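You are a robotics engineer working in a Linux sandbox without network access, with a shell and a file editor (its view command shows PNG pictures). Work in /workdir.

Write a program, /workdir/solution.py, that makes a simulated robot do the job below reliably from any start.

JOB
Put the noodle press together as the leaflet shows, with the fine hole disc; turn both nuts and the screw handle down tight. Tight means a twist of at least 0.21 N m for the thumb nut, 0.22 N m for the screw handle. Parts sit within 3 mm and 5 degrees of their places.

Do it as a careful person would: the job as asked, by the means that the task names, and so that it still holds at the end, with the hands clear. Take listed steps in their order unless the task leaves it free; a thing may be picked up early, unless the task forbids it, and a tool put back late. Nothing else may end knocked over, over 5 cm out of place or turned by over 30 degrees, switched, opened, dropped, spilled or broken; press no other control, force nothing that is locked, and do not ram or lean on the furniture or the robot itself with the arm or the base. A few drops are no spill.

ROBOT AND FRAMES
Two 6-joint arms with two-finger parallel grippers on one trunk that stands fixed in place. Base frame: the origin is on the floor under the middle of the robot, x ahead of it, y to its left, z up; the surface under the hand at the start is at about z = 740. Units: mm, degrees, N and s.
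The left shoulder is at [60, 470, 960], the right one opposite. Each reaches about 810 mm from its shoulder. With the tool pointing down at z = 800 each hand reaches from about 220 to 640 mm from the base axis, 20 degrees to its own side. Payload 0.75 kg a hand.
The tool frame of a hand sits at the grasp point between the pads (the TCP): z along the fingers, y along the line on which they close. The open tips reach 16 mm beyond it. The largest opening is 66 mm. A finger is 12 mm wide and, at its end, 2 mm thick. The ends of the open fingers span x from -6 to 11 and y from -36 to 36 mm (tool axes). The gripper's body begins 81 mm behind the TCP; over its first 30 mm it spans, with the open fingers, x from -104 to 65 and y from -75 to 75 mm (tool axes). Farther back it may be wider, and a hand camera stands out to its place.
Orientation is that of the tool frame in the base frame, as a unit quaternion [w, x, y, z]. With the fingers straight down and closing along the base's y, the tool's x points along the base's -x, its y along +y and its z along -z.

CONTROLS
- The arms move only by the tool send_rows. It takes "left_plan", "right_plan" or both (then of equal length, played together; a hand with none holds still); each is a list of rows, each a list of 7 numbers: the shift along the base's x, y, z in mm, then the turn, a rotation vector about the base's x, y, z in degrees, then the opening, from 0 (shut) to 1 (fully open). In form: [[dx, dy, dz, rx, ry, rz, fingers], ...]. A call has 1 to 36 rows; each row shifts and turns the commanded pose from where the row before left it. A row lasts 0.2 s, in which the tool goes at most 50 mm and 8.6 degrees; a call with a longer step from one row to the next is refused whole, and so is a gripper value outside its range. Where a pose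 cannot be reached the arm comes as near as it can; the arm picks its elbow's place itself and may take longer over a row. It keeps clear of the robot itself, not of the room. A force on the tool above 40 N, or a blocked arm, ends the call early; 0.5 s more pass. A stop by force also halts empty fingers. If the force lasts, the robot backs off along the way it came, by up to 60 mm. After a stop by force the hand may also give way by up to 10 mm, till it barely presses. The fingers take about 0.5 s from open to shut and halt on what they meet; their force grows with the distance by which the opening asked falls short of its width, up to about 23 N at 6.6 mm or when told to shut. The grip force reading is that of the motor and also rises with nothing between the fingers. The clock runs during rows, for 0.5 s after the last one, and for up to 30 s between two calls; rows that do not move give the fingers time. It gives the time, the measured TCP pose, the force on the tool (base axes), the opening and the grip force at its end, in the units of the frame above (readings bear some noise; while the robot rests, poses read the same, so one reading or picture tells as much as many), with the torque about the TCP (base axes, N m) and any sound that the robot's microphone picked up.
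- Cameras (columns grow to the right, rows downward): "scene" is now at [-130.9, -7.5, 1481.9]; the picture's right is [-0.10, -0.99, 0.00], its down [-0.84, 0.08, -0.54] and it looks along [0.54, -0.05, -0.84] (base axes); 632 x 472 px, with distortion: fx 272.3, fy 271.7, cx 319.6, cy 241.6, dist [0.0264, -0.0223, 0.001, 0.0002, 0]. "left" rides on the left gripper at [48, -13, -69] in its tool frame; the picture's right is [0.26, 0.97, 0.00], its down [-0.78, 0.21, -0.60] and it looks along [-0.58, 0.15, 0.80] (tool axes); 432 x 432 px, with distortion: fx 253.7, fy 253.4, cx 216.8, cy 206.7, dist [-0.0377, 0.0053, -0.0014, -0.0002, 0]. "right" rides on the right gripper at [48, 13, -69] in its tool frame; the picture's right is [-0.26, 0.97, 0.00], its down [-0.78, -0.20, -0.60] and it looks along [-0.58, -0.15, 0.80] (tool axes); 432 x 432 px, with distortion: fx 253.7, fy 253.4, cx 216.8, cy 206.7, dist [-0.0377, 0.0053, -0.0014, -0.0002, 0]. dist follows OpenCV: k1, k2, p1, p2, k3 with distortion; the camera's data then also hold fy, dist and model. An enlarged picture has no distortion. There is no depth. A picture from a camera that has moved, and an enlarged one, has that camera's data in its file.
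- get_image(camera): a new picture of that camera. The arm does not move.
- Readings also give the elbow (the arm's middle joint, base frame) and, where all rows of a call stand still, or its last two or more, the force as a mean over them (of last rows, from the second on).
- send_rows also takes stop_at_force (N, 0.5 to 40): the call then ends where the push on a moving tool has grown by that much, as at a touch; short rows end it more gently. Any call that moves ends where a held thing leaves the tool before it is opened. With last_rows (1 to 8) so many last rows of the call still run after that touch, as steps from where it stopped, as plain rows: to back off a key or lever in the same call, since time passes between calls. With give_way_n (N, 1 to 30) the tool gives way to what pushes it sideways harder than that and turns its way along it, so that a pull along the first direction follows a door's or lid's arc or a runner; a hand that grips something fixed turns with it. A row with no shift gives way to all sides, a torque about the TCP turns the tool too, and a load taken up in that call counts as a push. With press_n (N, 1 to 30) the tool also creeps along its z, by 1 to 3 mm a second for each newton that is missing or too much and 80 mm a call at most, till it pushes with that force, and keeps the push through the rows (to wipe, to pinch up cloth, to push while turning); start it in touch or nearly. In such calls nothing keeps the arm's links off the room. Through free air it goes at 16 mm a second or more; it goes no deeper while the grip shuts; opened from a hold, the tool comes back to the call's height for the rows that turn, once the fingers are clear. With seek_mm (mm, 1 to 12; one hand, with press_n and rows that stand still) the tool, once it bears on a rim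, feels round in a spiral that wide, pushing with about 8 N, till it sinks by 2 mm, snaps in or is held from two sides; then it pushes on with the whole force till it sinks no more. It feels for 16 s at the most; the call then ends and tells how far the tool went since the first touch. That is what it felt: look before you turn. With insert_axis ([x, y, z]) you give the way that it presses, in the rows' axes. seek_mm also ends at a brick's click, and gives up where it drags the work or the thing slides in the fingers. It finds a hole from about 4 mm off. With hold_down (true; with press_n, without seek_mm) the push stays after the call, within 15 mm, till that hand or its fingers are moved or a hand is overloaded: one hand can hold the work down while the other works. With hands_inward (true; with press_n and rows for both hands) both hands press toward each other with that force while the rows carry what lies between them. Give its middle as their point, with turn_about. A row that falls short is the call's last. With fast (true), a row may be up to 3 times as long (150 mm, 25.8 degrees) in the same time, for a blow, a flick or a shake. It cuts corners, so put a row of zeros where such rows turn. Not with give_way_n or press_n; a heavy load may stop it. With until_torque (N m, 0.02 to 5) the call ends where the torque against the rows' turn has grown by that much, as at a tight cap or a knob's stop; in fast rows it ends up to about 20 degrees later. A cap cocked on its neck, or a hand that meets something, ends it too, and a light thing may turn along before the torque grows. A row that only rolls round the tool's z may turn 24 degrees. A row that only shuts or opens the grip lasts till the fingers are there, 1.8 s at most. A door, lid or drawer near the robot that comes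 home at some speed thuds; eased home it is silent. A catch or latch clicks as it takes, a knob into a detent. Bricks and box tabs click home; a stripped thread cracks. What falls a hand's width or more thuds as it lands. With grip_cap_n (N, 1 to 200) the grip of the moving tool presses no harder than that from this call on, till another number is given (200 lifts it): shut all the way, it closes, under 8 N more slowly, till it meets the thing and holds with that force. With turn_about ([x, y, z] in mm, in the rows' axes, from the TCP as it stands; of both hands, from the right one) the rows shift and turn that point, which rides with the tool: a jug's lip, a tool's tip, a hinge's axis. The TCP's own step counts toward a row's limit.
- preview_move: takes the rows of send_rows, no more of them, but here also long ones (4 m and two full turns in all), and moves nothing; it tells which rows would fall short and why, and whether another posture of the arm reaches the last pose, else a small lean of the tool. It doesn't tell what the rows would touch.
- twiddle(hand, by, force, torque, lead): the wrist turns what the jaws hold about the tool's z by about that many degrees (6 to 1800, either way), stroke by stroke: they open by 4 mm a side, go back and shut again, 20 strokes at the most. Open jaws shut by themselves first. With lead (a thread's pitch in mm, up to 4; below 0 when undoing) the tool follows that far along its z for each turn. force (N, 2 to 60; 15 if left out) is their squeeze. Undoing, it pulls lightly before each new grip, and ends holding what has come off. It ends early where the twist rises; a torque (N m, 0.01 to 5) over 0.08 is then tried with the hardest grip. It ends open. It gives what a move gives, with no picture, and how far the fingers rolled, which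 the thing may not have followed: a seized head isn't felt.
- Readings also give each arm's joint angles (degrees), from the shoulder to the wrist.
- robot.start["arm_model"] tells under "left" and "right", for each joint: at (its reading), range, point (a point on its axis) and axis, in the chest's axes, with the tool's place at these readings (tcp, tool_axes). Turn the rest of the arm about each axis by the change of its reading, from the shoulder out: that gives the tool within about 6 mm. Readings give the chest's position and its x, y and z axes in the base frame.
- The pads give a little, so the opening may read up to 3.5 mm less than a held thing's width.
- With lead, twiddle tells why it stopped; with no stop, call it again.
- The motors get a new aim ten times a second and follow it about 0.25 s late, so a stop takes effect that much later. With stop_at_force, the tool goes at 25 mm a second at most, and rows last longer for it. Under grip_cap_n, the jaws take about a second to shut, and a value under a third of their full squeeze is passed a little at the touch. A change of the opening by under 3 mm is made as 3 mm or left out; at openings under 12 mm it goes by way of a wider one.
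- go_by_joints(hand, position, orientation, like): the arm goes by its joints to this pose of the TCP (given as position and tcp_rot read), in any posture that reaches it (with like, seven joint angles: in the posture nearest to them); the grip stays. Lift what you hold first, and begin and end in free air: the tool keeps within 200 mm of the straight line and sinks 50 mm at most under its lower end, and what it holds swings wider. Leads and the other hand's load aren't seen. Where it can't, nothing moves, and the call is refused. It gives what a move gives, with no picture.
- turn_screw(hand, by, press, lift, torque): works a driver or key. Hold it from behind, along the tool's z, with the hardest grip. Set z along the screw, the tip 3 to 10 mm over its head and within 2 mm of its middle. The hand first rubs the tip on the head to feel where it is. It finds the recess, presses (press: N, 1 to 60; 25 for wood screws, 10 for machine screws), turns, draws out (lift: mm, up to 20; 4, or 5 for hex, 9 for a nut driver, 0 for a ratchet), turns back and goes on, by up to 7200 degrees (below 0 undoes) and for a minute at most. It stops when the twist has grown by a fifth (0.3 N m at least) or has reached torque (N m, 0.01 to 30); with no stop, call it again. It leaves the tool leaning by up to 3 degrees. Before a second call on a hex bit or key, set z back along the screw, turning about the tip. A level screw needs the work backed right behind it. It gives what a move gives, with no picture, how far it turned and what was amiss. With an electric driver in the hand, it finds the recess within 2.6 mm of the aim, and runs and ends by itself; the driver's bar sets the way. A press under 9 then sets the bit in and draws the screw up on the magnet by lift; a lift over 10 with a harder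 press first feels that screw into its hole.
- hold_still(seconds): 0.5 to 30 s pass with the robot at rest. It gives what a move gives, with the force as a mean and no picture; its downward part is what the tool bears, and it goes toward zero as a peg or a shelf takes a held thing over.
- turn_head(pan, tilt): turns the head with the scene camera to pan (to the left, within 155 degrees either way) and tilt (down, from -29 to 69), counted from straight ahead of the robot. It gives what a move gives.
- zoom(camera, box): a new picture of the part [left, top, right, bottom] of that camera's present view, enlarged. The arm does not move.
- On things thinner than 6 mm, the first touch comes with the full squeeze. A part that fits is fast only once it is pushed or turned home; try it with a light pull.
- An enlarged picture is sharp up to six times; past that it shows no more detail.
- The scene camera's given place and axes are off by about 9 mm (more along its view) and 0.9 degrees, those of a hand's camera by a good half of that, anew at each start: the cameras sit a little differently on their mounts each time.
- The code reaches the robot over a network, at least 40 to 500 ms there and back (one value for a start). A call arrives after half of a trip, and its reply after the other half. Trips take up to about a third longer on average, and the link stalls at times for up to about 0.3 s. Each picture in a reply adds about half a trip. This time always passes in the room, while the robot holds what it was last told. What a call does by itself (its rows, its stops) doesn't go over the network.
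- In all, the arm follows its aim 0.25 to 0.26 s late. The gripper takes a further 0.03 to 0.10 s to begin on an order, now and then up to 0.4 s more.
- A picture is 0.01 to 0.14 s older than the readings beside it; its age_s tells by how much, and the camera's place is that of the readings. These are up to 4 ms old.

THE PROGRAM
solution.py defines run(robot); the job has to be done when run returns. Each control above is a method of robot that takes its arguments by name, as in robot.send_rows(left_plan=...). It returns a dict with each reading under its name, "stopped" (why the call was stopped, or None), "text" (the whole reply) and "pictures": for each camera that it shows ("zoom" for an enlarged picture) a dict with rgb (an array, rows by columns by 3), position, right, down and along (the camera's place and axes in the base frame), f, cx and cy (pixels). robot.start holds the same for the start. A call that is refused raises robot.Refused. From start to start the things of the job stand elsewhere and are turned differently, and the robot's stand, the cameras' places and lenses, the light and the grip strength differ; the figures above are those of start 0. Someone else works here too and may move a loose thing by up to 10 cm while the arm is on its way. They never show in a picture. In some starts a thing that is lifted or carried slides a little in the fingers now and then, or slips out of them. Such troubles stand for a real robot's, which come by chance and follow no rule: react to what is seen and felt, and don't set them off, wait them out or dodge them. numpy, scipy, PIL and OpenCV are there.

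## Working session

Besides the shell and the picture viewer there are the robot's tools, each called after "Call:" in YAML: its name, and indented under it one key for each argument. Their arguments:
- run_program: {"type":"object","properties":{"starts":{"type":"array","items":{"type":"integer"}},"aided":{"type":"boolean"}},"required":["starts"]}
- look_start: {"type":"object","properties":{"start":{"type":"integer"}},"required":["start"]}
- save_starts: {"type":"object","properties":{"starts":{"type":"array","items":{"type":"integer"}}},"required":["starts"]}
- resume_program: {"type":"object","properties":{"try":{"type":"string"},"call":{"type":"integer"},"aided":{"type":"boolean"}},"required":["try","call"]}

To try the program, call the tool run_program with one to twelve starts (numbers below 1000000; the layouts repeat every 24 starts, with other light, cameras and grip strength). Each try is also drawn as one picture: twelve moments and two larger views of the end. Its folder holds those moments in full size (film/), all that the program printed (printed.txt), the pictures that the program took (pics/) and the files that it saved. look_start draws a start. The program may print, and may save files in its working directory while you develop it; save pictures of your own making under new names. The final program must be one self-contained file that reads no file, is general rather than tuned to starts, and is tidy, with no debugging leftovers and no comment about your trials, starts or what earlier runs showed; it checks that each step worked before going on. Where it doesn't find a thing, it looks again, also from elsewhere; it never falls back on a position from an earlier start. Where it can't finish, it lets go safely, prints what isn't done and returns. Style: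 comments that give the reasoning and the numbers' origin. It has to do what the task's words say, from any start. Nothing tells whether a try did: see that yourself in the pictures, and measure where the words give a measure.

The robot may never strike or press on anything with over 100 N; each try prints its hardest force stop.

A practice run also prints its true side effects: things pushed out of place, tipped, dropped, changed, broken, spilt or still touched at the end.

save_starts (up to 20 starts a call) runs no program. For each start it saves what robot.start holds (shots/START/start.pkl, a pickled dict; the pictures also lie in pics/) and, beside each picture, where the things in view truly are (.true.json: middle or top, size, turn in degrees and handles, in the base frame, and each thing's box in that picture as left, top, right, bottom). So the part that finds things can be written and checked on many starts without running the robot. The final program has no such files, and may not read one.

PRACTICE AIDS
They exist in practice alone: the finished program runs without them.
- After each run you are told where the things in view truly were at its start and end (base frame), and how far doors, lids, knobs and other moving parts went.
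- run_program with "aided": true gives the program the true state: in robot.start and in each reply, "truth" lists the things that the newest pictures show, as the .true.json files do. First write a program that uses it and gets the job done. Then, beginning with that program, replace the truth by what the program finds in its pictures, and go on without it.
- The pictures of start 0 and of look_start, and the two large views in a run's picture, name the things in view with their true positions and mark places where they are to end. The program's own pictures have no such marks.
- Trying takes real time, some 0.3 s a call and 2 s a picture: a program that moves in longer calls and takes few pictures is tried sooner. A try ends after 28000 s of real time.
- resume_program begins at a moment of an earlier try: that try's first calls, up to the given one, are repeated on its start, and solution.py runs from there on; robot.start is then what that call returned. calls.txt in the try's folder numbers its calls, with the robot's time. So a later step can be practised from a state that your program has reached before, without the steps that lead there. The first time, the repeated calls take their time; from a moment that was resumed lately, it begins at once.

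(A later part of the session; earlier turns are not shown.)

View /workdir/runs/042_start50/film.png

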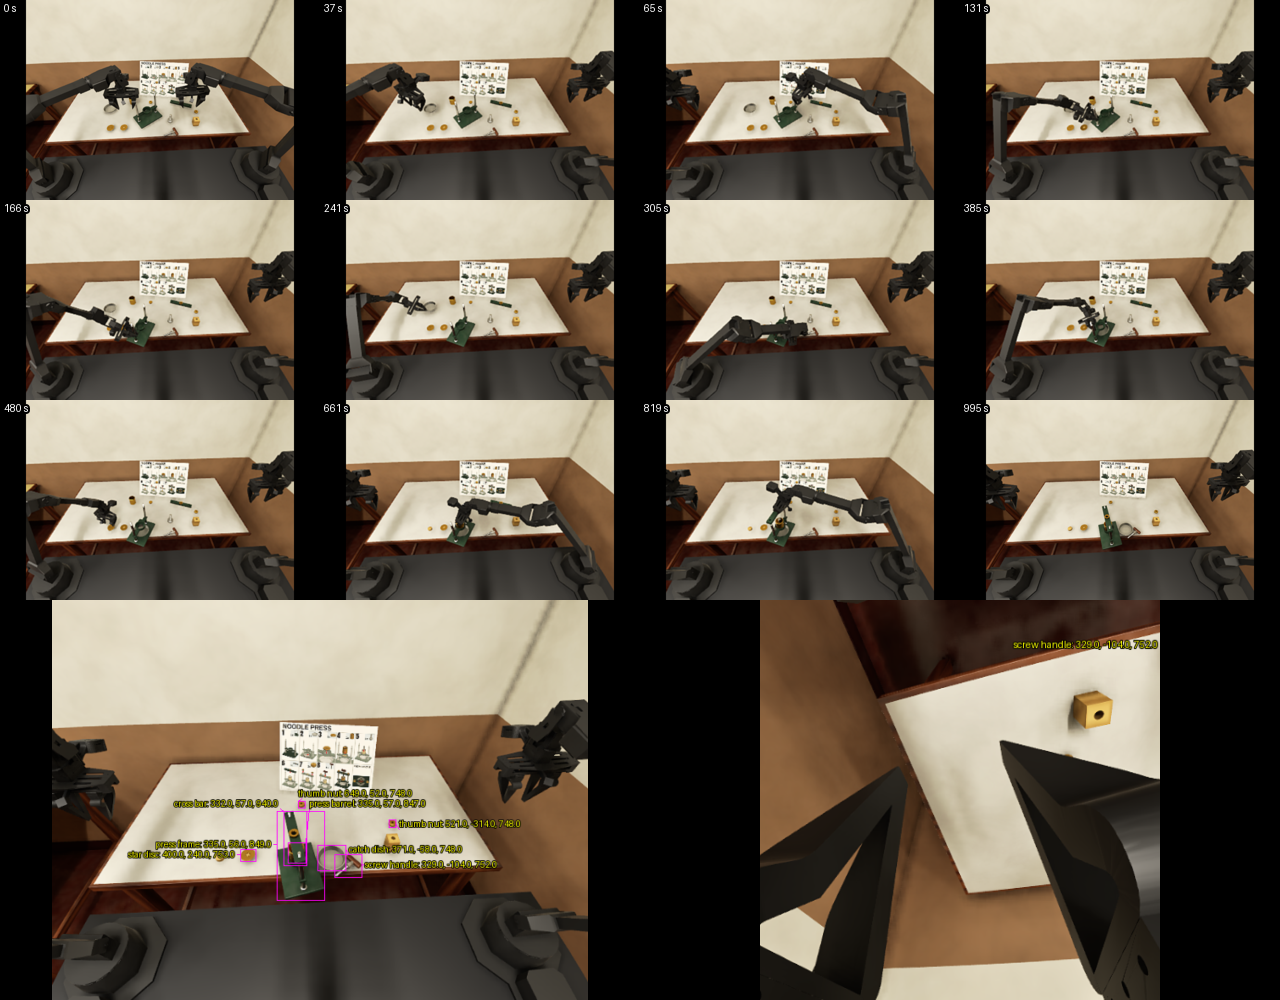

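```bash
cd /workdir; ls; wc -l src/*
```

```text
dev
pics
runs
shots
solution.py
src
start0
tools
   113 src/10_geom.py
   145 src/20_shape.py
   234 src/30_parts.py
   223 src/40_fit.py
    46 src/50_kin.py
   175 src/55_belief.py
    44 src/60_room.py
   251 src/70_arm.py
    92 src/75_find.py
   256 src/80_rig.py
   415 src/85_plan.py
   348 src/87_handle.py
   128 src/88_thread.py
   344 src/90_job.py
  2814 total
```

```bash
cd /workdir; cat src/50_kin.py src/70_arm.py
```

```text
# ---------------------------------------------------------------- kinematics

class Linkage:
    """Closed-form kinematics of one arm. The left arm mirrors the right; its three roll angles are negated."""

    def __init__(self, start, hand):
        model = start["arm_model"][hand]
        points = np.array(model["point"], float)
        self.mirror = np.array([1, 1, 1, 1, 1, 1] if hand == "right" else [-1, 1, 1, -1, 1, -1], float)
        self.shoulder = points[1] + start["chest position"]
        upper = points[3] - points[1]
        self.upper, self.fore = norm(upper), norm(points[5] - points[3])
        self.tool = norm(model["tcp"] - points[5])
        self.crank = np.degrees(np.arctan2(norm(upper[:2]), upper[2])) - model["at"][1]
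        self.limits = np.delete(np.array(model["range"], float), 2, 0)

    def chain(self, q):
        """Elbow, wrist and tool pose."""
        waist = rot((0, 0, q[0]))
        elbow = self.shoulder + waist @ rot((0, q[1] + self.crank, 0)) @ UP * self.upper
        turn = waist @ rot((0, q[1] + q[2], 0))
        wrist = elbow + turn[:, 2] * self.fore
        turn = turn @ rot((0, 0, q[3])) @ rot((0, q[4], 0)) @ rot((0, 0, q[5]))
        return elbow, wrist, pose(wrist + turn[:, 2] * self.tool, turn)

    def forward(self, q):
        return self.chain(q)[2]

    def inverse(self, tool, near=None):
        """The elbow-up joint angles, with the wrist bent forward; None where the arm is too short."""
        x, y, z = tool[:3, 3] - tool[:3, 2] * self.tool - self.shoulder
        out, span = np.hypot(x, y), np.sqrt(x * x + y * y + z * z)
        bend = (span ** 2 - self.upper ** 2 - self.fore ** 2) / (2 * self.upper * self.fore)
        if abs(bend) > 1:
            return None
        bend = np.arccos(bend)
        lean = np.arctan2(out, z) - np.arctan2(self.fore * np.sin(bend), self.upper + self.fore * np.cos(bend))
        q = np.degrees([np.arctan2(y, x), lean, bend, 0, 0, 0]) + (0, -self.crank, self.crank, 0, 0, 0)
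        rest = (rot((0, 0, q[0])) @ rot((0, q[1] + q[2], 0))).T @ tool[:3, :3]
        q[3:] = np.degrees([np.arctan2(rest[1, 2], rest[0, 2]), np.arccos(np.clip(rest[2, 2], -1, 1)),
                            np.arctan2(rest[2, 1], -rest[2, 0])])
        if near is not None:
            q[5] = near[5] + wrap(q[5] - near[5])
        return q


# ---------------------------------------------------------------- moving one arm

class Trouble(Exception):
    """A step did not work as it should."""


class WrongDisc(Trouble):
    """Seen from near, the disc is not the one with the fine holes."""


# Joint ranges, less a margin for the friction: a command out of reach would be cut short without notice.
LOW, HIGH = np.array([-120, -60, 28, -120, 8, -170.0]), np.array([120, 70, 165, 120, 122, 170.0])
PARK = np.array([0, -25, 105, 0, 100, 0.0])  # high at its own side, out of the scene camera's way
JOINT_ERROR = [1.0, 0.6, 0.8, 2.5, 1.7, 1.5]  # standard deviation of true angle less reading
STRAY = np.array([1.5, 1.5, 1.5, 0.3, 0.3, 0.3])  # the rest of the error, which changes over some 60 degrees of travel
RUN_UP = np.array([0.45, 0.68, 0.6, 0.68, 0.75, 1.2])  # the last stretch of a fine move: 3 to 5 mm for each joint


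def spare(q):
    """How far the joints are from the ends of their ranges."""
    return np.minimum(q - LOW, HIGH - q).min()


class Arm(Node):
    """Where the hand truly is, and how to get it somewhere in spite of the joints' friction.

    Friction acts like play: a joint moves only while its command is a whole band ahead of it. goal is where
    the joints are meant to be and pull is how far the command is ahead of that, in bands.
    """

    def __init__(self, rig, hand):
        self.rig, self.hand, self.link = rig, hand, Linkage(rig.last, hand)
        self.belief, self.parent, self.slots = rig.belief, None, rig.belief.add(self, 15)
        self.belief.spread[self.slots, self.slots] = np.diag(np.square([*JOINT_ERROR, 1.5, 1.5, 1.5, *STRAY]))
        self.errors = np.zeros(15)  # of six joints, of the shoulder's place, and the stray part
        self.q = self.joints
        self.update()
        self.goal, self.pull = self.q, np.zeros(6)
        self.order, self.load, self.held = WIDEST, None, None  # the opening asked for; what it carries, and by which grip
        self.shunned = np.zeros((0, 6))  # joint angles at which something went wrong
        self.camera = Camera(rig, hand, self, [3.5] * 3 + [0.35] * 3)

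    # ---- where it is

    def reading(self, name):
        return self.rig.last[f"{self.hand}_{name}"]

    @property
    def joints(self):
        return np.delete(self.reading("joint angles"), 2) * self.link.mirror

    @property
    def twist(self):
        """The torque against turning clockwise, with the wrist's own friction in it."""
        return -self.read[:3, 2] @ self.reading("torque")

    @property
    def opening(self):
        return round(max(self.reading("opening"), 0) * 2) / 2

    @property
    def hold(self):
        """Its grip, as the load was last seen to lie in it."""
        return self.held._replace(hold=inv(self.load.local))

    def update(self):
        self.called = pose(self.reading("position"), Rotation.from_quat(np.roll(self.reading("tcp_rot"), -1)).as_matrix())
        self.note(self.called)

    def note(self, read):
        # The pose is given more finely than the joint angles are.
        q = self.link.inverse(read, self.joints)
        q = self.joints if q is None else q
        keep = np.exp(-max(norm((q - self.q) * (1, 1, 1, 1, 1, 0.3)) - 0.15, 0) / 60)
        stray = slice(self.slots.stop - 6, self.slots.stop)
        self.belief.spread[stray] *= keep
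        self.belief.spread[:, stray] *= keep
        self.belief.spread[stray, stray] += np.diag(STRAY ** 2) * (1 - keep ** 2)
        self.errors[9:] *= keep
        self.read, self.q = read, q
        self.correct(0)

    def correct(self, by):
        self.errors += by
        self.local = self.at(self.q)

    def rates(self):
        joints = [gap(self.local, self.at(self.q + step)) * 100 for step in np.eye(6) / 100]
        return np.c_[np.transpose(joints), np.eye(6, 3), np.eye(6)]

    @property
    def _rest(self):
        return self.errors[9:] + np.r_[self.errors[6:9], 0, 0, 0]

    def at(self, q):
        """The true pose of the tool at these readings."""
        return nudged(self.link.forward(q + self.errors[:6]), self._rest)

    def solve(self, tool, near=None):
        """The readings at which the tool truly has this pose; None if they are out of range."""
        q = self.link.inverse(nudged(tool, -self._rest), near)
        return q - self.errors[:6] if q is not None and spare(q - self.errors[:6]) > 0 else None

    def reach(self, tool, near=None):
        q = self.solve(tool, near)
        if q is None:
            raise Trouble(f"the {self.hand} hand cannot reach that far")
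        return q

    def balls(self, q=None, opening=None):
        """Balls that fill the fingers, and those that fill the rest of the hand and the forearm."""
        elbow, wrist, tool = self.link.chain((self.q if q is None else q) + self.errors[:6])
        tool = nudged(tool, self._rest)
        fingers, body = hand_balls(self.hand, self.opening if opening is None else opening)
        forearm = np.c_[np.linspace(elbow, wrist, 7), np.full(7, 40)]
        return moved_balls(tool, fingers), np.r_[moved_balls(tool, body), forearm]

    def strain(self, tools, obstacles, opening=WIDEST, least=3.0, load=None):
        """How awkward it is for the hand to go through these poses, with a load of that kind; infinite if it cannot."""
        joints = [self.solve(tool) for tool in tools]
        if any(q is None for q in joints) or np.ptp(joints, axis=0).max() > 60:
            return np.inf
        # The bar weighs 6 N, nearly the payload, so the elbow stays more bent under it.
        play, room = spare(np.array(joints) - (0, 0, 18 * (load is BAR), 0, 0, 0)), np.inf
        for q in joints[::-1]:
            fingers, body = self.balls(q, opening)
            # The bulky part of the hand is known less well than the fingers, and swings wider.
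            room = min(room, obstacles.room(fingers, table=False), obstacles.room(body) - 5)
            if room < least or play < 2.5:
                return np.inf
        mishaps = (cdist(self.shunned, joints, "chebyshev").min(1) < 12).sum()
        return 4 / (room + 1 - least) ** 0.7 + 6 / play + abs(joints[0][3]) / 80 + abs(joints[0][5]) / 500 + mishaps ** 2

    # ---- moving

    def _send(self, rows, **options):
        """Plays the rows; gives the reason for a stop, if there was one."""
        for first in range(0, len(rows), 36):
            plan = [[*map(float, row), self.order / WIDEST] for row in rows[first:first + 36]]
            stopped = self.rig.call("send_rows", **{self.hand + "_plan": plan}, **options)["stopped"]
            if stopped:
                self.forget_command()
                if "held thing left" in stopped:
                    if self.load:
                        self.rig.forget(self.load)
                    raise Trouble("a thing slipped out of the fingers")
                return stopped
        return None

    def slack(self, q):
        """How far each joint sags, and half its play. At the shoulder both grow with the load, so with the reach."""
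        _, wrist, tool = self.link.chain(q)
        load = norm((wrist + 90 * tool[:3, 2] - self.link.shoulder)[:2]) / 500
        return (np.array([0, 1.45 * load + 0.15, 0.25, 0, -0.08, 0]),
                np.array([0.14, 0.77 * load + 0.45, 0.43, 0.16, 0.18, 0.14]))

    def command(self, q):
        sag, band = self.slack(q)
        return self.link.forward(q - sag + self.pull * band)

    def forget_command(self):
        """For when the robot has set the command to the measured pose."""
        sag, band = self.slack(self.q)
        self.goal, self.pull = self.q, (sag / band).clip(-1, 1)

    def follow(self, path, learn=1.0, **options):
        """Takes the joints along the path, a row for each point. Of what they then still lack, the share learn
        is put down to the command, so that the next move makes up for it; in touch with something that is 0."""
        aim, mark, rows = self.command(self.goal), self.goal, []
        for q in path:
            moves = abs(q - mark) > 0.06
            self.pull, mark = np.where(moves, np.sign(q - mark), self.pull), np.where(moves, q, mark)
            step, aim = gap(aim, self.command(q)), self.command(q)
            # The force is reckoned from the joints' torques. The straighter the arm, the more of it their drag
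            # and a load make, till a brisk move is stopped as if it had met something.
            longest = np.interp(q[2] - 20 * bool(self.load), (30, 75), (8, 49))
            count = int(max(norm(step[:3]) / longest, norm(step[3:]) / (23.5 if options.get("fast") else 8.5))) + 1
            rows += [step / count] * count
        idle = abs(np.diff([self.goal, *path], axis=0)).sum(0) < 0.15
        self.goal = path[-1]
        stopped = self._send(rows + [np.zeros(6)], **options)
        if stopped and "torque grew" not in stopped:
            raise Trouble(f"the {self.hand} hand met something")
        if not stopped:
            lack = learn * (self.goal - self.q)
            self.goal, self.pull = self.goal - lack, (self.pull + idle * lack / self.slack(self.q)[1]).clip(-1, 1)
        return stopped

    def eased(self, stops, pace=36.0):
        """A path through these joint angles that starts and ends gently, at most pace mm a row."""
        stops = np.array(stops)
        lengths = [max(norm(gap(self.at(a), self.at(b))[:3]) / pace, abs(b - a).max() / (pace / 5), 1e-6)
                   for a, b in zip(stops, stops[1:])]
        marks = np.r_[0, np.cumsum(lengths)]
        count = int(marks[-1]) + 3
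        speed = np.minimum(np.minimum(np.arange(count), np.arange(count)[::-1]) + 0.7, 3)
        along = np.cumsum(speed) / speed.sum() * marks[-1]
        return np.transpose([np.interp(along, marks, column) for column in stops.T])

    def line(self, tool, pace):
        """The joint angles along the straight line from where the hand is meant to be to this pose."""
        start, path = self.at(self.goal), [self.goal]
        way = gap(start, tool)
        count = int(max(norm(way[:3]), 3 * norm(way[3:])) / pace) + 1
        for k in range(count):
            path.append(self.reach(nudged(start, way * (k + 1) / count), path[-1]))
        return path[1:]

    def glide(self, tool, pace=8.0, learn=1.0, **options):
        return self.follow(self.line(tool, pace), learn, **options)

    def settle(self, tool, onward=-10 * UP, within=0.7):
        """Comes to rest at a pose nearby, each joint arriving the way that it has to go on: then the friction
        is the same each time, and the stroke onward runs straight."""
        q = self.reach(tool, self.goal)
        stroke = (self.reach(shifted(tool, onward), q) - q) / norm(onward)
        back = RUN_UP * np.where(abs(stroke) > 0.006, np.sign(stroke), (-1, 1, 1, 1, -1, -1)) + 3 * stroke
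        # Slowing down keeps the joints from overshooting. The motors ignore a change of aim under some 0.4 mm or
        # degrees, so the wrist wiggles to make the last, short steps count.
        run_up = [q - share * back + (0, 0, 0, 0, 0, wiggle)
                  for share, wiggle in zip((1, 1, 0.8, 0.55, 0.33, 0.17, 0.06, 0), (1.3, 0) * 4)]
        # Each try lands about half a millimetre off by chance, so what is learnt is the mean over the tries.
        for tries in range(9):
            self.follow([*self.eased([self.goal, run_up[0]], 15)[1:], *run_up], max(1 / (tries + 1), 0.3))
            if norm(gap(self.place, tool) * (1, 1, 0.4, 0.7, 0.7, 0.4)) < within * (1 + tries / 8):
                break

    def push(self, tool, pace=3.0):
        """Goes for a pose that may lie beyond a touch; gives the shift that the hand is then short of it."""
        self.glide(tool, pace, learn=0)
        return gap(self.place, tool)[:3]

    def relax(self):
        """Takes the command back to where the hand is, so that it presses on nothing."""
        step, self.goal = gap(self.command(self.goal), self.command(self.q)), self.q
        self._send([step / 4] * 4)

    def rest(self):
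        """Takes the command to the middle of the joints' play, where they do not creep."""
        aim, self.pull = self.command(self.goal), np.zeros(6)
        self._send([gap(aim, self.command(self.goal)) / 2] * 2)

    def roll(self, to, fast=False, **options):
        """Turns the wrist alone, to that angle."""
        count = int(abs(to - self.goal[5]) / (23 if fast else 8.3)) + 1
        return self.follow(np.linspace(self.goal, [*self.goal[:5], to], count + 1)[1:], fast=fast, **options)

    def grip(self, opening):
        if opening != self.order:
            self.order = opening
            self._send([np.zeros(6)] * 2)
```

```bash
cd /workdir; cat src/60_room.py src/75_find.py src/80_rig.py
```

```text
# ---------------------------------------------------------------- keeping clear

def moved_balls(place, balls):
    return np.c_[apply(place, balls[:, :3]), balls[:, 3]]


PLATFORM = slab((-300, -700, 780), (195, 700, 838))  # what the arms are bolted to


class Obstacles:
    """The table, the robot's platform, the bulk of some things, and some balls (the other arm)."""

    def __init__(self, things, balls=None):
        blocks = [(place @ pose(block[:3]), block[3:]) for kind, place in things for block in kind.bulk]
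        blocks.append((pose(PLATFORM[:3]), PLATFORM[3:]))
        back = np.array([inv(place) for place, _ in blocks]).reshape(-1, 4, 4)
        self.turns, self.shifts = back[:, :3, :3], back[:, :3, 3]
        self.sizes = np.array([size for _, size in blocks]).reshape(-1, 5)
        self.centres = np.array([place[:3, 3] for place, _ in blocks]).reshape(-1, 3)
        self.radii = np.hypot(np.hypot(*self.sizes[:, :2].T) + self.sizes[:, 3], self.sizes[:, 2])
        self.balls = balls

    def room(self, balls, table=True, enough=40.0):
        """The least gap between the balls and any obstacle, up to enough."""
        points, radius = balls[:, :3], balls[:, 3]
        least = min(enough, (points[:, 2] - radius).min() - TABLE) if table else enough
        low, high = (points - radius[:, None]).min(0), (points + radius[:, None]).max(0)
        near = np.linalg.norm(self.centres - self.centres.clip(low, high), axis=1) < self.radii + enough
        if near.any():
            hx, hy, hz, r, wall = self.sizes[near].T[:, :, None]
            x, y, z = np.abs(self.turns[near] @ points.T + self.shifts[near][:, :, None]).transpose(1, 0, 2)
            x, y, z = x - hx, y - hy, z - hz
            out = np.hypot(x.clip(0), y.clip(0)) + np.minimum(np.maximum(x, y), 0) - r
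            out = np.maximum(out, -out - wall)
            distance = np.hypot(out.clip(0), z.clip(0)) + np.minimum(np.maximum(out, z), 0)
            least = min(least, (distance - radius).min())
        if self.balls is not None:
            other = self.balls[:, :3]
            other = self.balls[np.linalg.norm(other - other.clip(low, high), axis=1) < self.balls[:, 3] + enough]
            if len(other):
                least = min(least, (cdist(points, other[:, :3]) - radius[:, None] - other[:, 3]).min())
        return float(least)


# ---------------------------------------------------------------- finding things anywhere on the table

ZONE = np.array([[220, -640], [760, 640]])  # the part of the table that the arms can work on


def colours(view):
    """Masks for the parts' colours, judged against the table's white in the same picture."""
    smooth = cv2.blur(view.rgb, (3, 3))
    pixel = view.project(grid(np.arange(340, 620, 12), np.arange(-600, 600, 12), [TABLE]))
    pixel = pixel[view.inside(pixel)]
    table = view.sample(pixel, smooth) if len(pixel) > 50 else smooth[::9, ::9].reshape(-1, 3)
    white = table[table.sum(1) >= np.quantile(table.sum(1), 0.6)].mean(0).astype(np.float32) + 2
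    red, green, blue = ((smooth[..., k] + np.float32(2)) / white[k] for k in range(3))
    # Red and blue over green are about 0.7 and 0.8 for the paint, 1.4 and 0.3 for brass and wood,
    # and 1.8 and 0.7 for the handle.
    masks = {"green": red < 0.88 * green, "brass": (blue < 0.58 * green) & (red > 1.05 * green),
             "red": (red > 1.4 * green) & (blue > 0.45 * green)}
    return {**masks, "grey": ~(masks["green"] | masks["brass"] | masks["red"])}


def near_edge(view):
    """The x at which the white top begins."""
    xs = np.arange(ZONE[0, 0], 450, 3.0)
    blue = view.sample(view.project(grid(xs, np.arange(-450, 451, 30), [TABLE])).reshape(len(xs), -1, 2))[..., 2]
    level = np.quantile(blue, 0.6, axis=1)
    return xs[np.argmax(level > 0.85 * level.max())]


def colour_share(view, masks, kind, place, offsets=np.zeros((1, 3))):
    """The share of a kind's spots that show their colour (for its worst colour), at each shifted place."""
    shares = []
    for colour, spots in kind.underside if place[2, 2] < -0.5 else kind.spots:
        u, v = view.project(apply(place, spots) + offsets[:, None]).astype(int).transpose(2, 0, 1)
        inside = (u >= 0) & (u < view.width) & (v >= 0) & (v < view.height)
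        shares.append((masks[colour][v * inside, u * inside] & inside).mean(1))
    return np.min(shares, 0)


def scan(view, masks, kind, lies, ground, blockers, zone):
    """Tries a kind at every place in the zone, in each of these lies; gives the likely poses, the best first.
    ground tells the height of what it would lie on."""
    cell = 0.2 * (view.eye[2] - TABLE) + 20
    found = []
    for x, y in itertools.product(*(np.arange(a + cell / 2, b + cell / 2, cell) for a, b in zone.T)):
        centre = np.array([x, y, TABLE])
        if view.local(centre)[2] < 60 or not view.inside(view.project(centre), -cell * view.scale(centre) / 2):
            continue
        # Coarse enough that the thing spans some 60 pixels; steps of two of those, or 6 degrees, still hit its edges.
        shrink = int(np.clip(round(min(kind.shape.size, 260) * view.scale(centre) / 60), 1, 6))
        steps = np.arange(-cell / 2, cell / 2, 2 * shrink / view.scale(centre))
        offsets = grid(steps, steps, [0])
        offsets[:, 2] = ground(centre + offsets)
        for lie in lies:
            place = shifted(lie, centre)
            share = colour_share(view, masks, kind, place, offsets)
            some, share = offsets[share > 0.45], share[share > 0.45]
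            if not len(some):
                continue
            place, some = shifted(place, some.mean(0)), some - some.mean(0)
            trace = Trace(view, kind.shape, place, spacing=2 * shrink, most=60, whole=True)
            maps = view.edge_maps(shrink)
            u, v = ((view.project(apply(place, trace.points) + some[:, None]) + 0.5) / shrink).astype(int).transpose(2, 0, 1)
            edges = maps[trace.directions(place), v.clip(0, maps.shape[1] - 1), u.clip(0, maps.shape[2] - 1)]
            score = edges @ trace.weight / trace.weight.sum() * (1 + share)
            for _ in range(2):
                best = score.argmax()
                found.append((score[best], shifted(place, some[best])))
                score[np.linalg.norm(some - some[best], axis=1) < 25] = 0
    places = []
    for _, place in sorted(found, key=lambda item: -item[0]):
        if all(norm(gap(place, other) * (1, 1, 1, 0.2, 0.2, 0.2)) > 15 for other in places):
            spots = apply(place, np.vstack([spots for _, spots in kind.spots]))
            if hidden(spots, view.eye, blockers).mean() < 0.6:
                places.append(place)
                if len(places) == 8:
                    break
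    return places


FEW_HOLES = 13  # the fine disc has 37, of which fingers and glare may hide half; the other has one star


def hole_count(view, disc):
    """How many dark holes a disc shows within its plain rim."""
    steps = np.arange(-24, 24, 0.25)
    face = view.sample(view.project(apply(disc.place, grid(steps, steps, [3]))).reshape(len(steps), -1, 2))
    face = face[..., 0] - face[..., 2]  # brass is far more red than blue; what shows through a hole is not
    # Holes of about 3 mm stand out as dips between blurs of 0.7 and 2 mm.
    dips = cv2.GaussianBlur(face, (0, 0), 8) - cv2.GaussianBlur(face, (0, 0), 3)
    radius = np.hypot(*np.meshgrid(steps, steps))
    deepest = (dips == cv2.dilate(dips, np.ones((13, 13)))) & (radius < 20)
    return int((dips[deepest] > 0.35 * dips[deepest].max()).sum())


# ---------------------------------------------------------------- the robot and what it knows of the table

class Rig:
    def __init__(self, robot):
        self.robot, self.last = robot, robot.start
        self.belief, self.things = Belief(), []
        self.ghosts = []  # kinds and last poses of things that went missing since the table was last looked over
        self.near = ZONE[0, 0]  # how near to the robot the table is known to reach
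        self.arms = [Arm(self, "left"), Arm(self, "right")]
        self.head = Camera(self, "scene", None, [9.0] * 3 + [0.9] * 3)

    def ask(self, name, **arguments):
        try:
            return getattr(self.robot, name)(**arguments)
        except self.robot.Refused as refusal:
            raise Trouble(f"the robot refused {name}: {refusal}") from refusal

    def call(self, name, **arguments):
        self.last = self.ask(name, **arguments)
        for arm in self.arms:
            arm.update()
        return self.last

    def other(self, arm):
        return self.arms[arm is self.arms[0]]

    # ---- looking

    def blockers(self, view, but=None):
        out = [(thing.shape, thing.place) for thing in self.things if thing is not but]
        for arm in self.arms:
            if arm is not but:
                out.append((jaws(arm.opening), arm.place))
            if arm is not view.camera.arm:
                out.append((Balls(arm.balls()[1]), np.eye(4)))
        return out

    def shown(self, view, thing):
        """How many samples of a thing that picture would show, were it where it is thought to be."""
        return len(Trace(view, thing.shape, thing.place, self.blockers(view, thing)))

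    def fitted(self, view, node, start):
        view.place = view.camera.place
        shape = jaws(node.opening) if node in self.arms else node.shape
        spread, blockers = self.belief.expect(node, view.camera)[1], self.blockers(view, node)
        if start is not None:
            return refine(view, shape, start, node.place, spread, blockers, 5)
        fit = locate(view, shape, node.place, spread, blockers)
        if fit.score < 0.7:
            # The belief may be surer than it should be: a far better fit at three times the doubt overrules it.
            free = locate(view, shape, node.place, 9 * spread, blockers)
            if free.merit > max(fit.merit + 0.1, 0.5):
                return free
        return fit

    def observe(self, view, node, least=0.45, start=None):
        """Fits a thing, or an arm's own fingers, to a picture and learns from the fit if it is a good one.
        Given a start, the fit is sought only there."""
        fit = self.fitted(view, node, start)
        good = fit.score > least and fit.count >= 12 and fit.surprise < 45
        if good:
            self.belief.take(node, view.camera, fit)
            view.place = view.camera.place
        # From above, the cross bar hides all of the frame but its base, which is too far down to tell where
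        # the studs are. So the bar is fitted as well, and has the last word.
        for bar in self.things if start is None and (good or fit.count < 12) else ():
            if bar.kind is BAR and bar.parent is node:
                self.observe(view, bar, least=0.55)
        return good

    def picture(self, camera, *things, points=None):
        """A picture of these things (or of those points), wide enough for the doubt about where they are."""
        doubt = max(np.sqrt(np.trace(self.belief.between(thing, camera)[1][:3, :3])) for thing in things)
        return camera.shoot(np.vstack([thing.outline for thing in things]) if points is None else points, 5 + 2 * doubt)

    def look(self, camera, *things, points=None):
        """Gives those of the things that one new picture shows."""
        view = self.picture(camera, *things, points=points)
        return [thing for thing in things if self.observe(view, thing)]

    def confirm(self, camera, thing):
        """Makes sure that a loose thing is still about where it was. One that has gone is forgotten."""
        was = thing.outline
        thing.loosen(flat(0.7, 0.5))
        view = self.picture(camera, thing)
        if self.observe(view, thing):
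            return
        if self.shown(view, thing) < 25:
            self.look(self.head, thing)
            return
        # It may have been nudged, or else it may lean on something.
        for doubt in (flat(10, 8), [0, 0, 6, 7, 7, 0]):
            thing.loosen(doubt)
            if self.observe(self.picture(camera, thing), thing, least=0.6):
                if cdist(thing.outline, was).min(1).max() < 8:
                    return
                break
        else:
            thing.refuted.append(thing.middle)
            self.forget(thing)
        raise Trouble(f"the {thing.name} is not where it was")

    def forget(self, thing):
        """Has a thing searched for anew, along with what it bears."""
        gone = [other for other in self.things if thing in (other, other.root)]
        self.things = [other for other in self.things if other not in gone]
        self.ghosts += [(other.kind, other.place) for other in gone if other.parent not in self.arms]
        thing.put(None, thing.place, np.zeros(6))
        thing.raised, thing.moved = 0.0, True
        for arm in self.arms:
            arm.load = None if arm.load is thing else arm.load

    def ground(self, points, stands=False):
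        """How high over the table a thing would lie at each of these points; on a stand only if it is a disc."""
        out = np.zeros(len(points))
        for thing in self.things:
            x, y, _ = abs(apply(inv(thing.place), points)).T
            if thing.kind is FRAME:
                out[(x < 95) & (y < 65)] = BASE_TOP
            elif thing.kind is STAND and stands:
                out[np.hypot(x, y) < 15] = STAND_TOP
        return out

    def candidates(self, view, masks, thing, lies, zone):
        """The merit and the pose of each place at which a picture may show the thing, in one of these lies."""
        def ground(points):
            return np.maximum(thing.raised, self.ground(points, kind is DISC) * (kind is not FRAME))

        kind, blockers = thing.kind, self.blockers(view, thing)
        doubt = np.diag(np.square([5, 5, 0.012 * (view.eye[2] - TABLE), 1, 1, 4]))
        taken = Obstacles([(other.kind, other.place) for other in self.things
                           if other.root is not thing and other.kind is not LEAFLET])
        for place in scan(view, masks, kind, lies, ground, blockers, zone):
            fit = locate(view, kind.shape, place, doubt, blockers)
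            shown = fit.count / max(len(Trace(view, kind.shape, fit.place, spacing=4.0, whole=True)), 1)
            merit = fit.merit * min(1, 0.35 + shown, 0.4 + colour_share(view, masks, kind, fit.place)[0])
            # The fit may float a little along the line of sight; the thing itself lies on the ground.
            lying = nudged(place, gap(place, fit.place) * (0, 0, 0, 0, 0, 1))
            middle, height = apply(fit.place, kind.shape.middle), apply(lying, kind.shape.middle)
            middle += (middle - view.eye) * (height[2] - middle[2]) / (middle[2] - view.eye[2])
            lying = shifted(lying, middle - height)
            # Its middle is in no other thing, though its rim may seem to be, if it leans on one.
            free = taken.room(moved_balls(lying, np.r_[kind.balls, [[*kind.shape.middle, 8]]]), table=False) > -8
            if free and (view.camera.arm or all(norm(middle - point) > 12 for point in thing.refuted)):
                yield merit, lying

    def discover(self, view, things, zone=ZONE):
        """Searches a picture for things whose places are unknown or in doubt, and takes in those that it finds."""
        masks = colours(view) if things else None
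        for thing in things:
            kind, known = thing.kind, thing in self.things
            found = list(self.candidates(view, masks, thing, kind.lies, zone))
            if thing.moved and kind.fallen:
                found += self.candidates(view, masks, thing, kind.fallen, zone)
            merit, best = max(found, key=rating, default=(0, None))
            # True fits score 0.5 to 0.95. It takes more to move a known thing than to find a missing one.
            if merit < 0.45 + 0.1 * known or known and norm(apply(best, kind.shape.middle) - thing.middle) < 8:
                continue
            # Of the turns that look alike, the one nearest to its last keeps what it bears on the right side.
            turn = yaw_of(thing.place) - yaw_of(best)
            thing.put(None, best @ spun(turn - wrap(turn, kind.period or 360)), flat(25, 8))
            if thing.upside_down:
                thing.loosen([0, 0, 2, 4, 4, 0])  # the bar may rest on its boss and one end
            self.things += [node for node in self.belief.nodes
                            if isinstance(node, Thing) and node.root is thing and node not in self.things]
            self.observe(view, thing, start=thing.place)

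    # ---- keeping clear

    def layout(self, but=()):
        return [(thing.kind, thing.place) for thing in self.things if thing not in but] + self.ghosts

    def obstacles(self, arm):
        return Obstacles(self.layout(but=[arm.load]), np.vstack(self.other(arm).balls()))

    def swept(self, arm, q):
        """Balls for the arm at these joint angles, with what it carries."""
        balls = list(arm.balls(q))
        if arm.load:
            balls.append(moved_balls(arm.at(q) @ arm.load.local, arm.load.kind.balls))
        return np.vstack(balls)

    def free_way(self, arm, q):
        """A path by the joints, as low as 20 mm of room on the way allows (less where it starts and ends)."""
        def ladder(q):
            """Ever higher poses over this one: straight up while that is in reach, then by the shoulder."""
            rungs = [q]
            for _ in range(6):
                top = rungs[-1]
                higher = arm.solve(shifted(arm.at(top), 55 * UP), top)
                if higher is None:
                    by = np.clip(top[1] + 35, 0, 9)
                    higher = top + (0, -by, 0, 0, np.clip(HIGH[4] - 3 - top[4], 0, by), 0)
                rungs.append(higher)
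            return rungs

        def clear(q, margin):
            tip = arm.at(q)[:3, 3]
            need = min(margin, *(room - 1.5 + margin * norm(tip - place) / 130 for room, place in ends))
            return obstacles.room(self.swept(arm, q)) > need

        obstacles = self.obstacles(arm)
        ends = [(obstacles.room(self.swept(arm, end)), arm.at(end)[:3, 3]) for end in (arm.goal, q)]
        up, down = ladder(arm.goal), ladder(q)
        # While something is missing it may be anywhere, so the hand first rises over the tallest of the things.
        lowest = sum(arm.at(rung)[2, 3] < TABLE + 300 for rung in up[:-1]) if self.ghosts else 0
        for margin in (20, 10, 4):
            for first, last in sorted(itertools.product(range(lowest, 7), range(7)), key=sum):
                stops = up[:first + 1] + down[last::-1]
                if all(clear(point, margin) for point in arm.eased(stops, 14)):
                    return arm.eased(stops, margin + 8 if arm.load else margin + 18)
        return None

    def back_out(self, arm):
        """Takes a hand that cannot rise to where it can: straight back or sideways, whichever has the most room."""
        def room(way):
            shifts = [way * k / 8 for k in range(1, 9)] + [way + 30 * UP, way + 60 * UP]
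            joints = [arm.solve(shifted(tool, by), arm.goal) for by in shifts]
            return sum(-99 if q is None else -np.exp(-obstacles.room(self.swept(arm, q)) / 4) for q in joints)

        tool, obstacles = arm.at(arm.goal), self.obstacles(arm)
        ways = [length * way for length in (45, 90) for way in (-tool[:3, 2], UP, *unit(ring_of(1, 0.1, 12)))]
        arm.glide(shifted(tool, max(ways, key=room)), 6)

    def travel(self, arm, q):
        path = self.free_way(arm, q)
        if path is None:
            self.back_out(arm)
            path = self.free_way(arm, q)
        if path is None:
            raise Trouble(f"there is no free way for the {arm.hand} hand")
        arm.follow(path)

    def park(self, arm):
        if abs(arm.goal - PARK).max() > 8:
            self.travel(arm, PARK)

    # ---- choosing poses

    def vantage(self, arm, points, distance, rolls=range(-150, 151, 30), but=None):
        """Joint angles at which the hand's camera has the best sight of the points, past the open fingers.
        Where tall things leave no room at that distance, it looks from farther off or more from the side."""
        obstacles, best, point = self.obstacles(arm), (np.inf, None), points.mean(0)
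        blockers = [(thing.shape, thing.place) for thing in self.things if thing is not but]
        for times, aside, tilt, roll in itertools.product((1, 1.3, 1.65), (0, -35, 35), (0, 15, 30, 45), rolls):
            cost = 4 * (times - 1) + abs(aside) / 50 + tilt / 30
            if cost < best[0] and (tilt or not aside):
                turn = rot((0, 0, bearing(point - arm.link.shoulder) + aside)) @ rot((0, 180 - tilt, 0)) @ rot((0, 0, roll))
                tool = pose(point - turn @ apply(arm.camera.local, unit((0, -0.22, 1)) * distance * times), turn)
                cost += arm.strain([tool], obstacles, least=25)
                if cost < best[0]:
                    cost += 5 * hidden(points, (tool @ arm.camera.local)[:3, 3], blockers).mean()
                    best = min(best, (cost, arm.solve(tool)), key=rating)
        return best[1]
```

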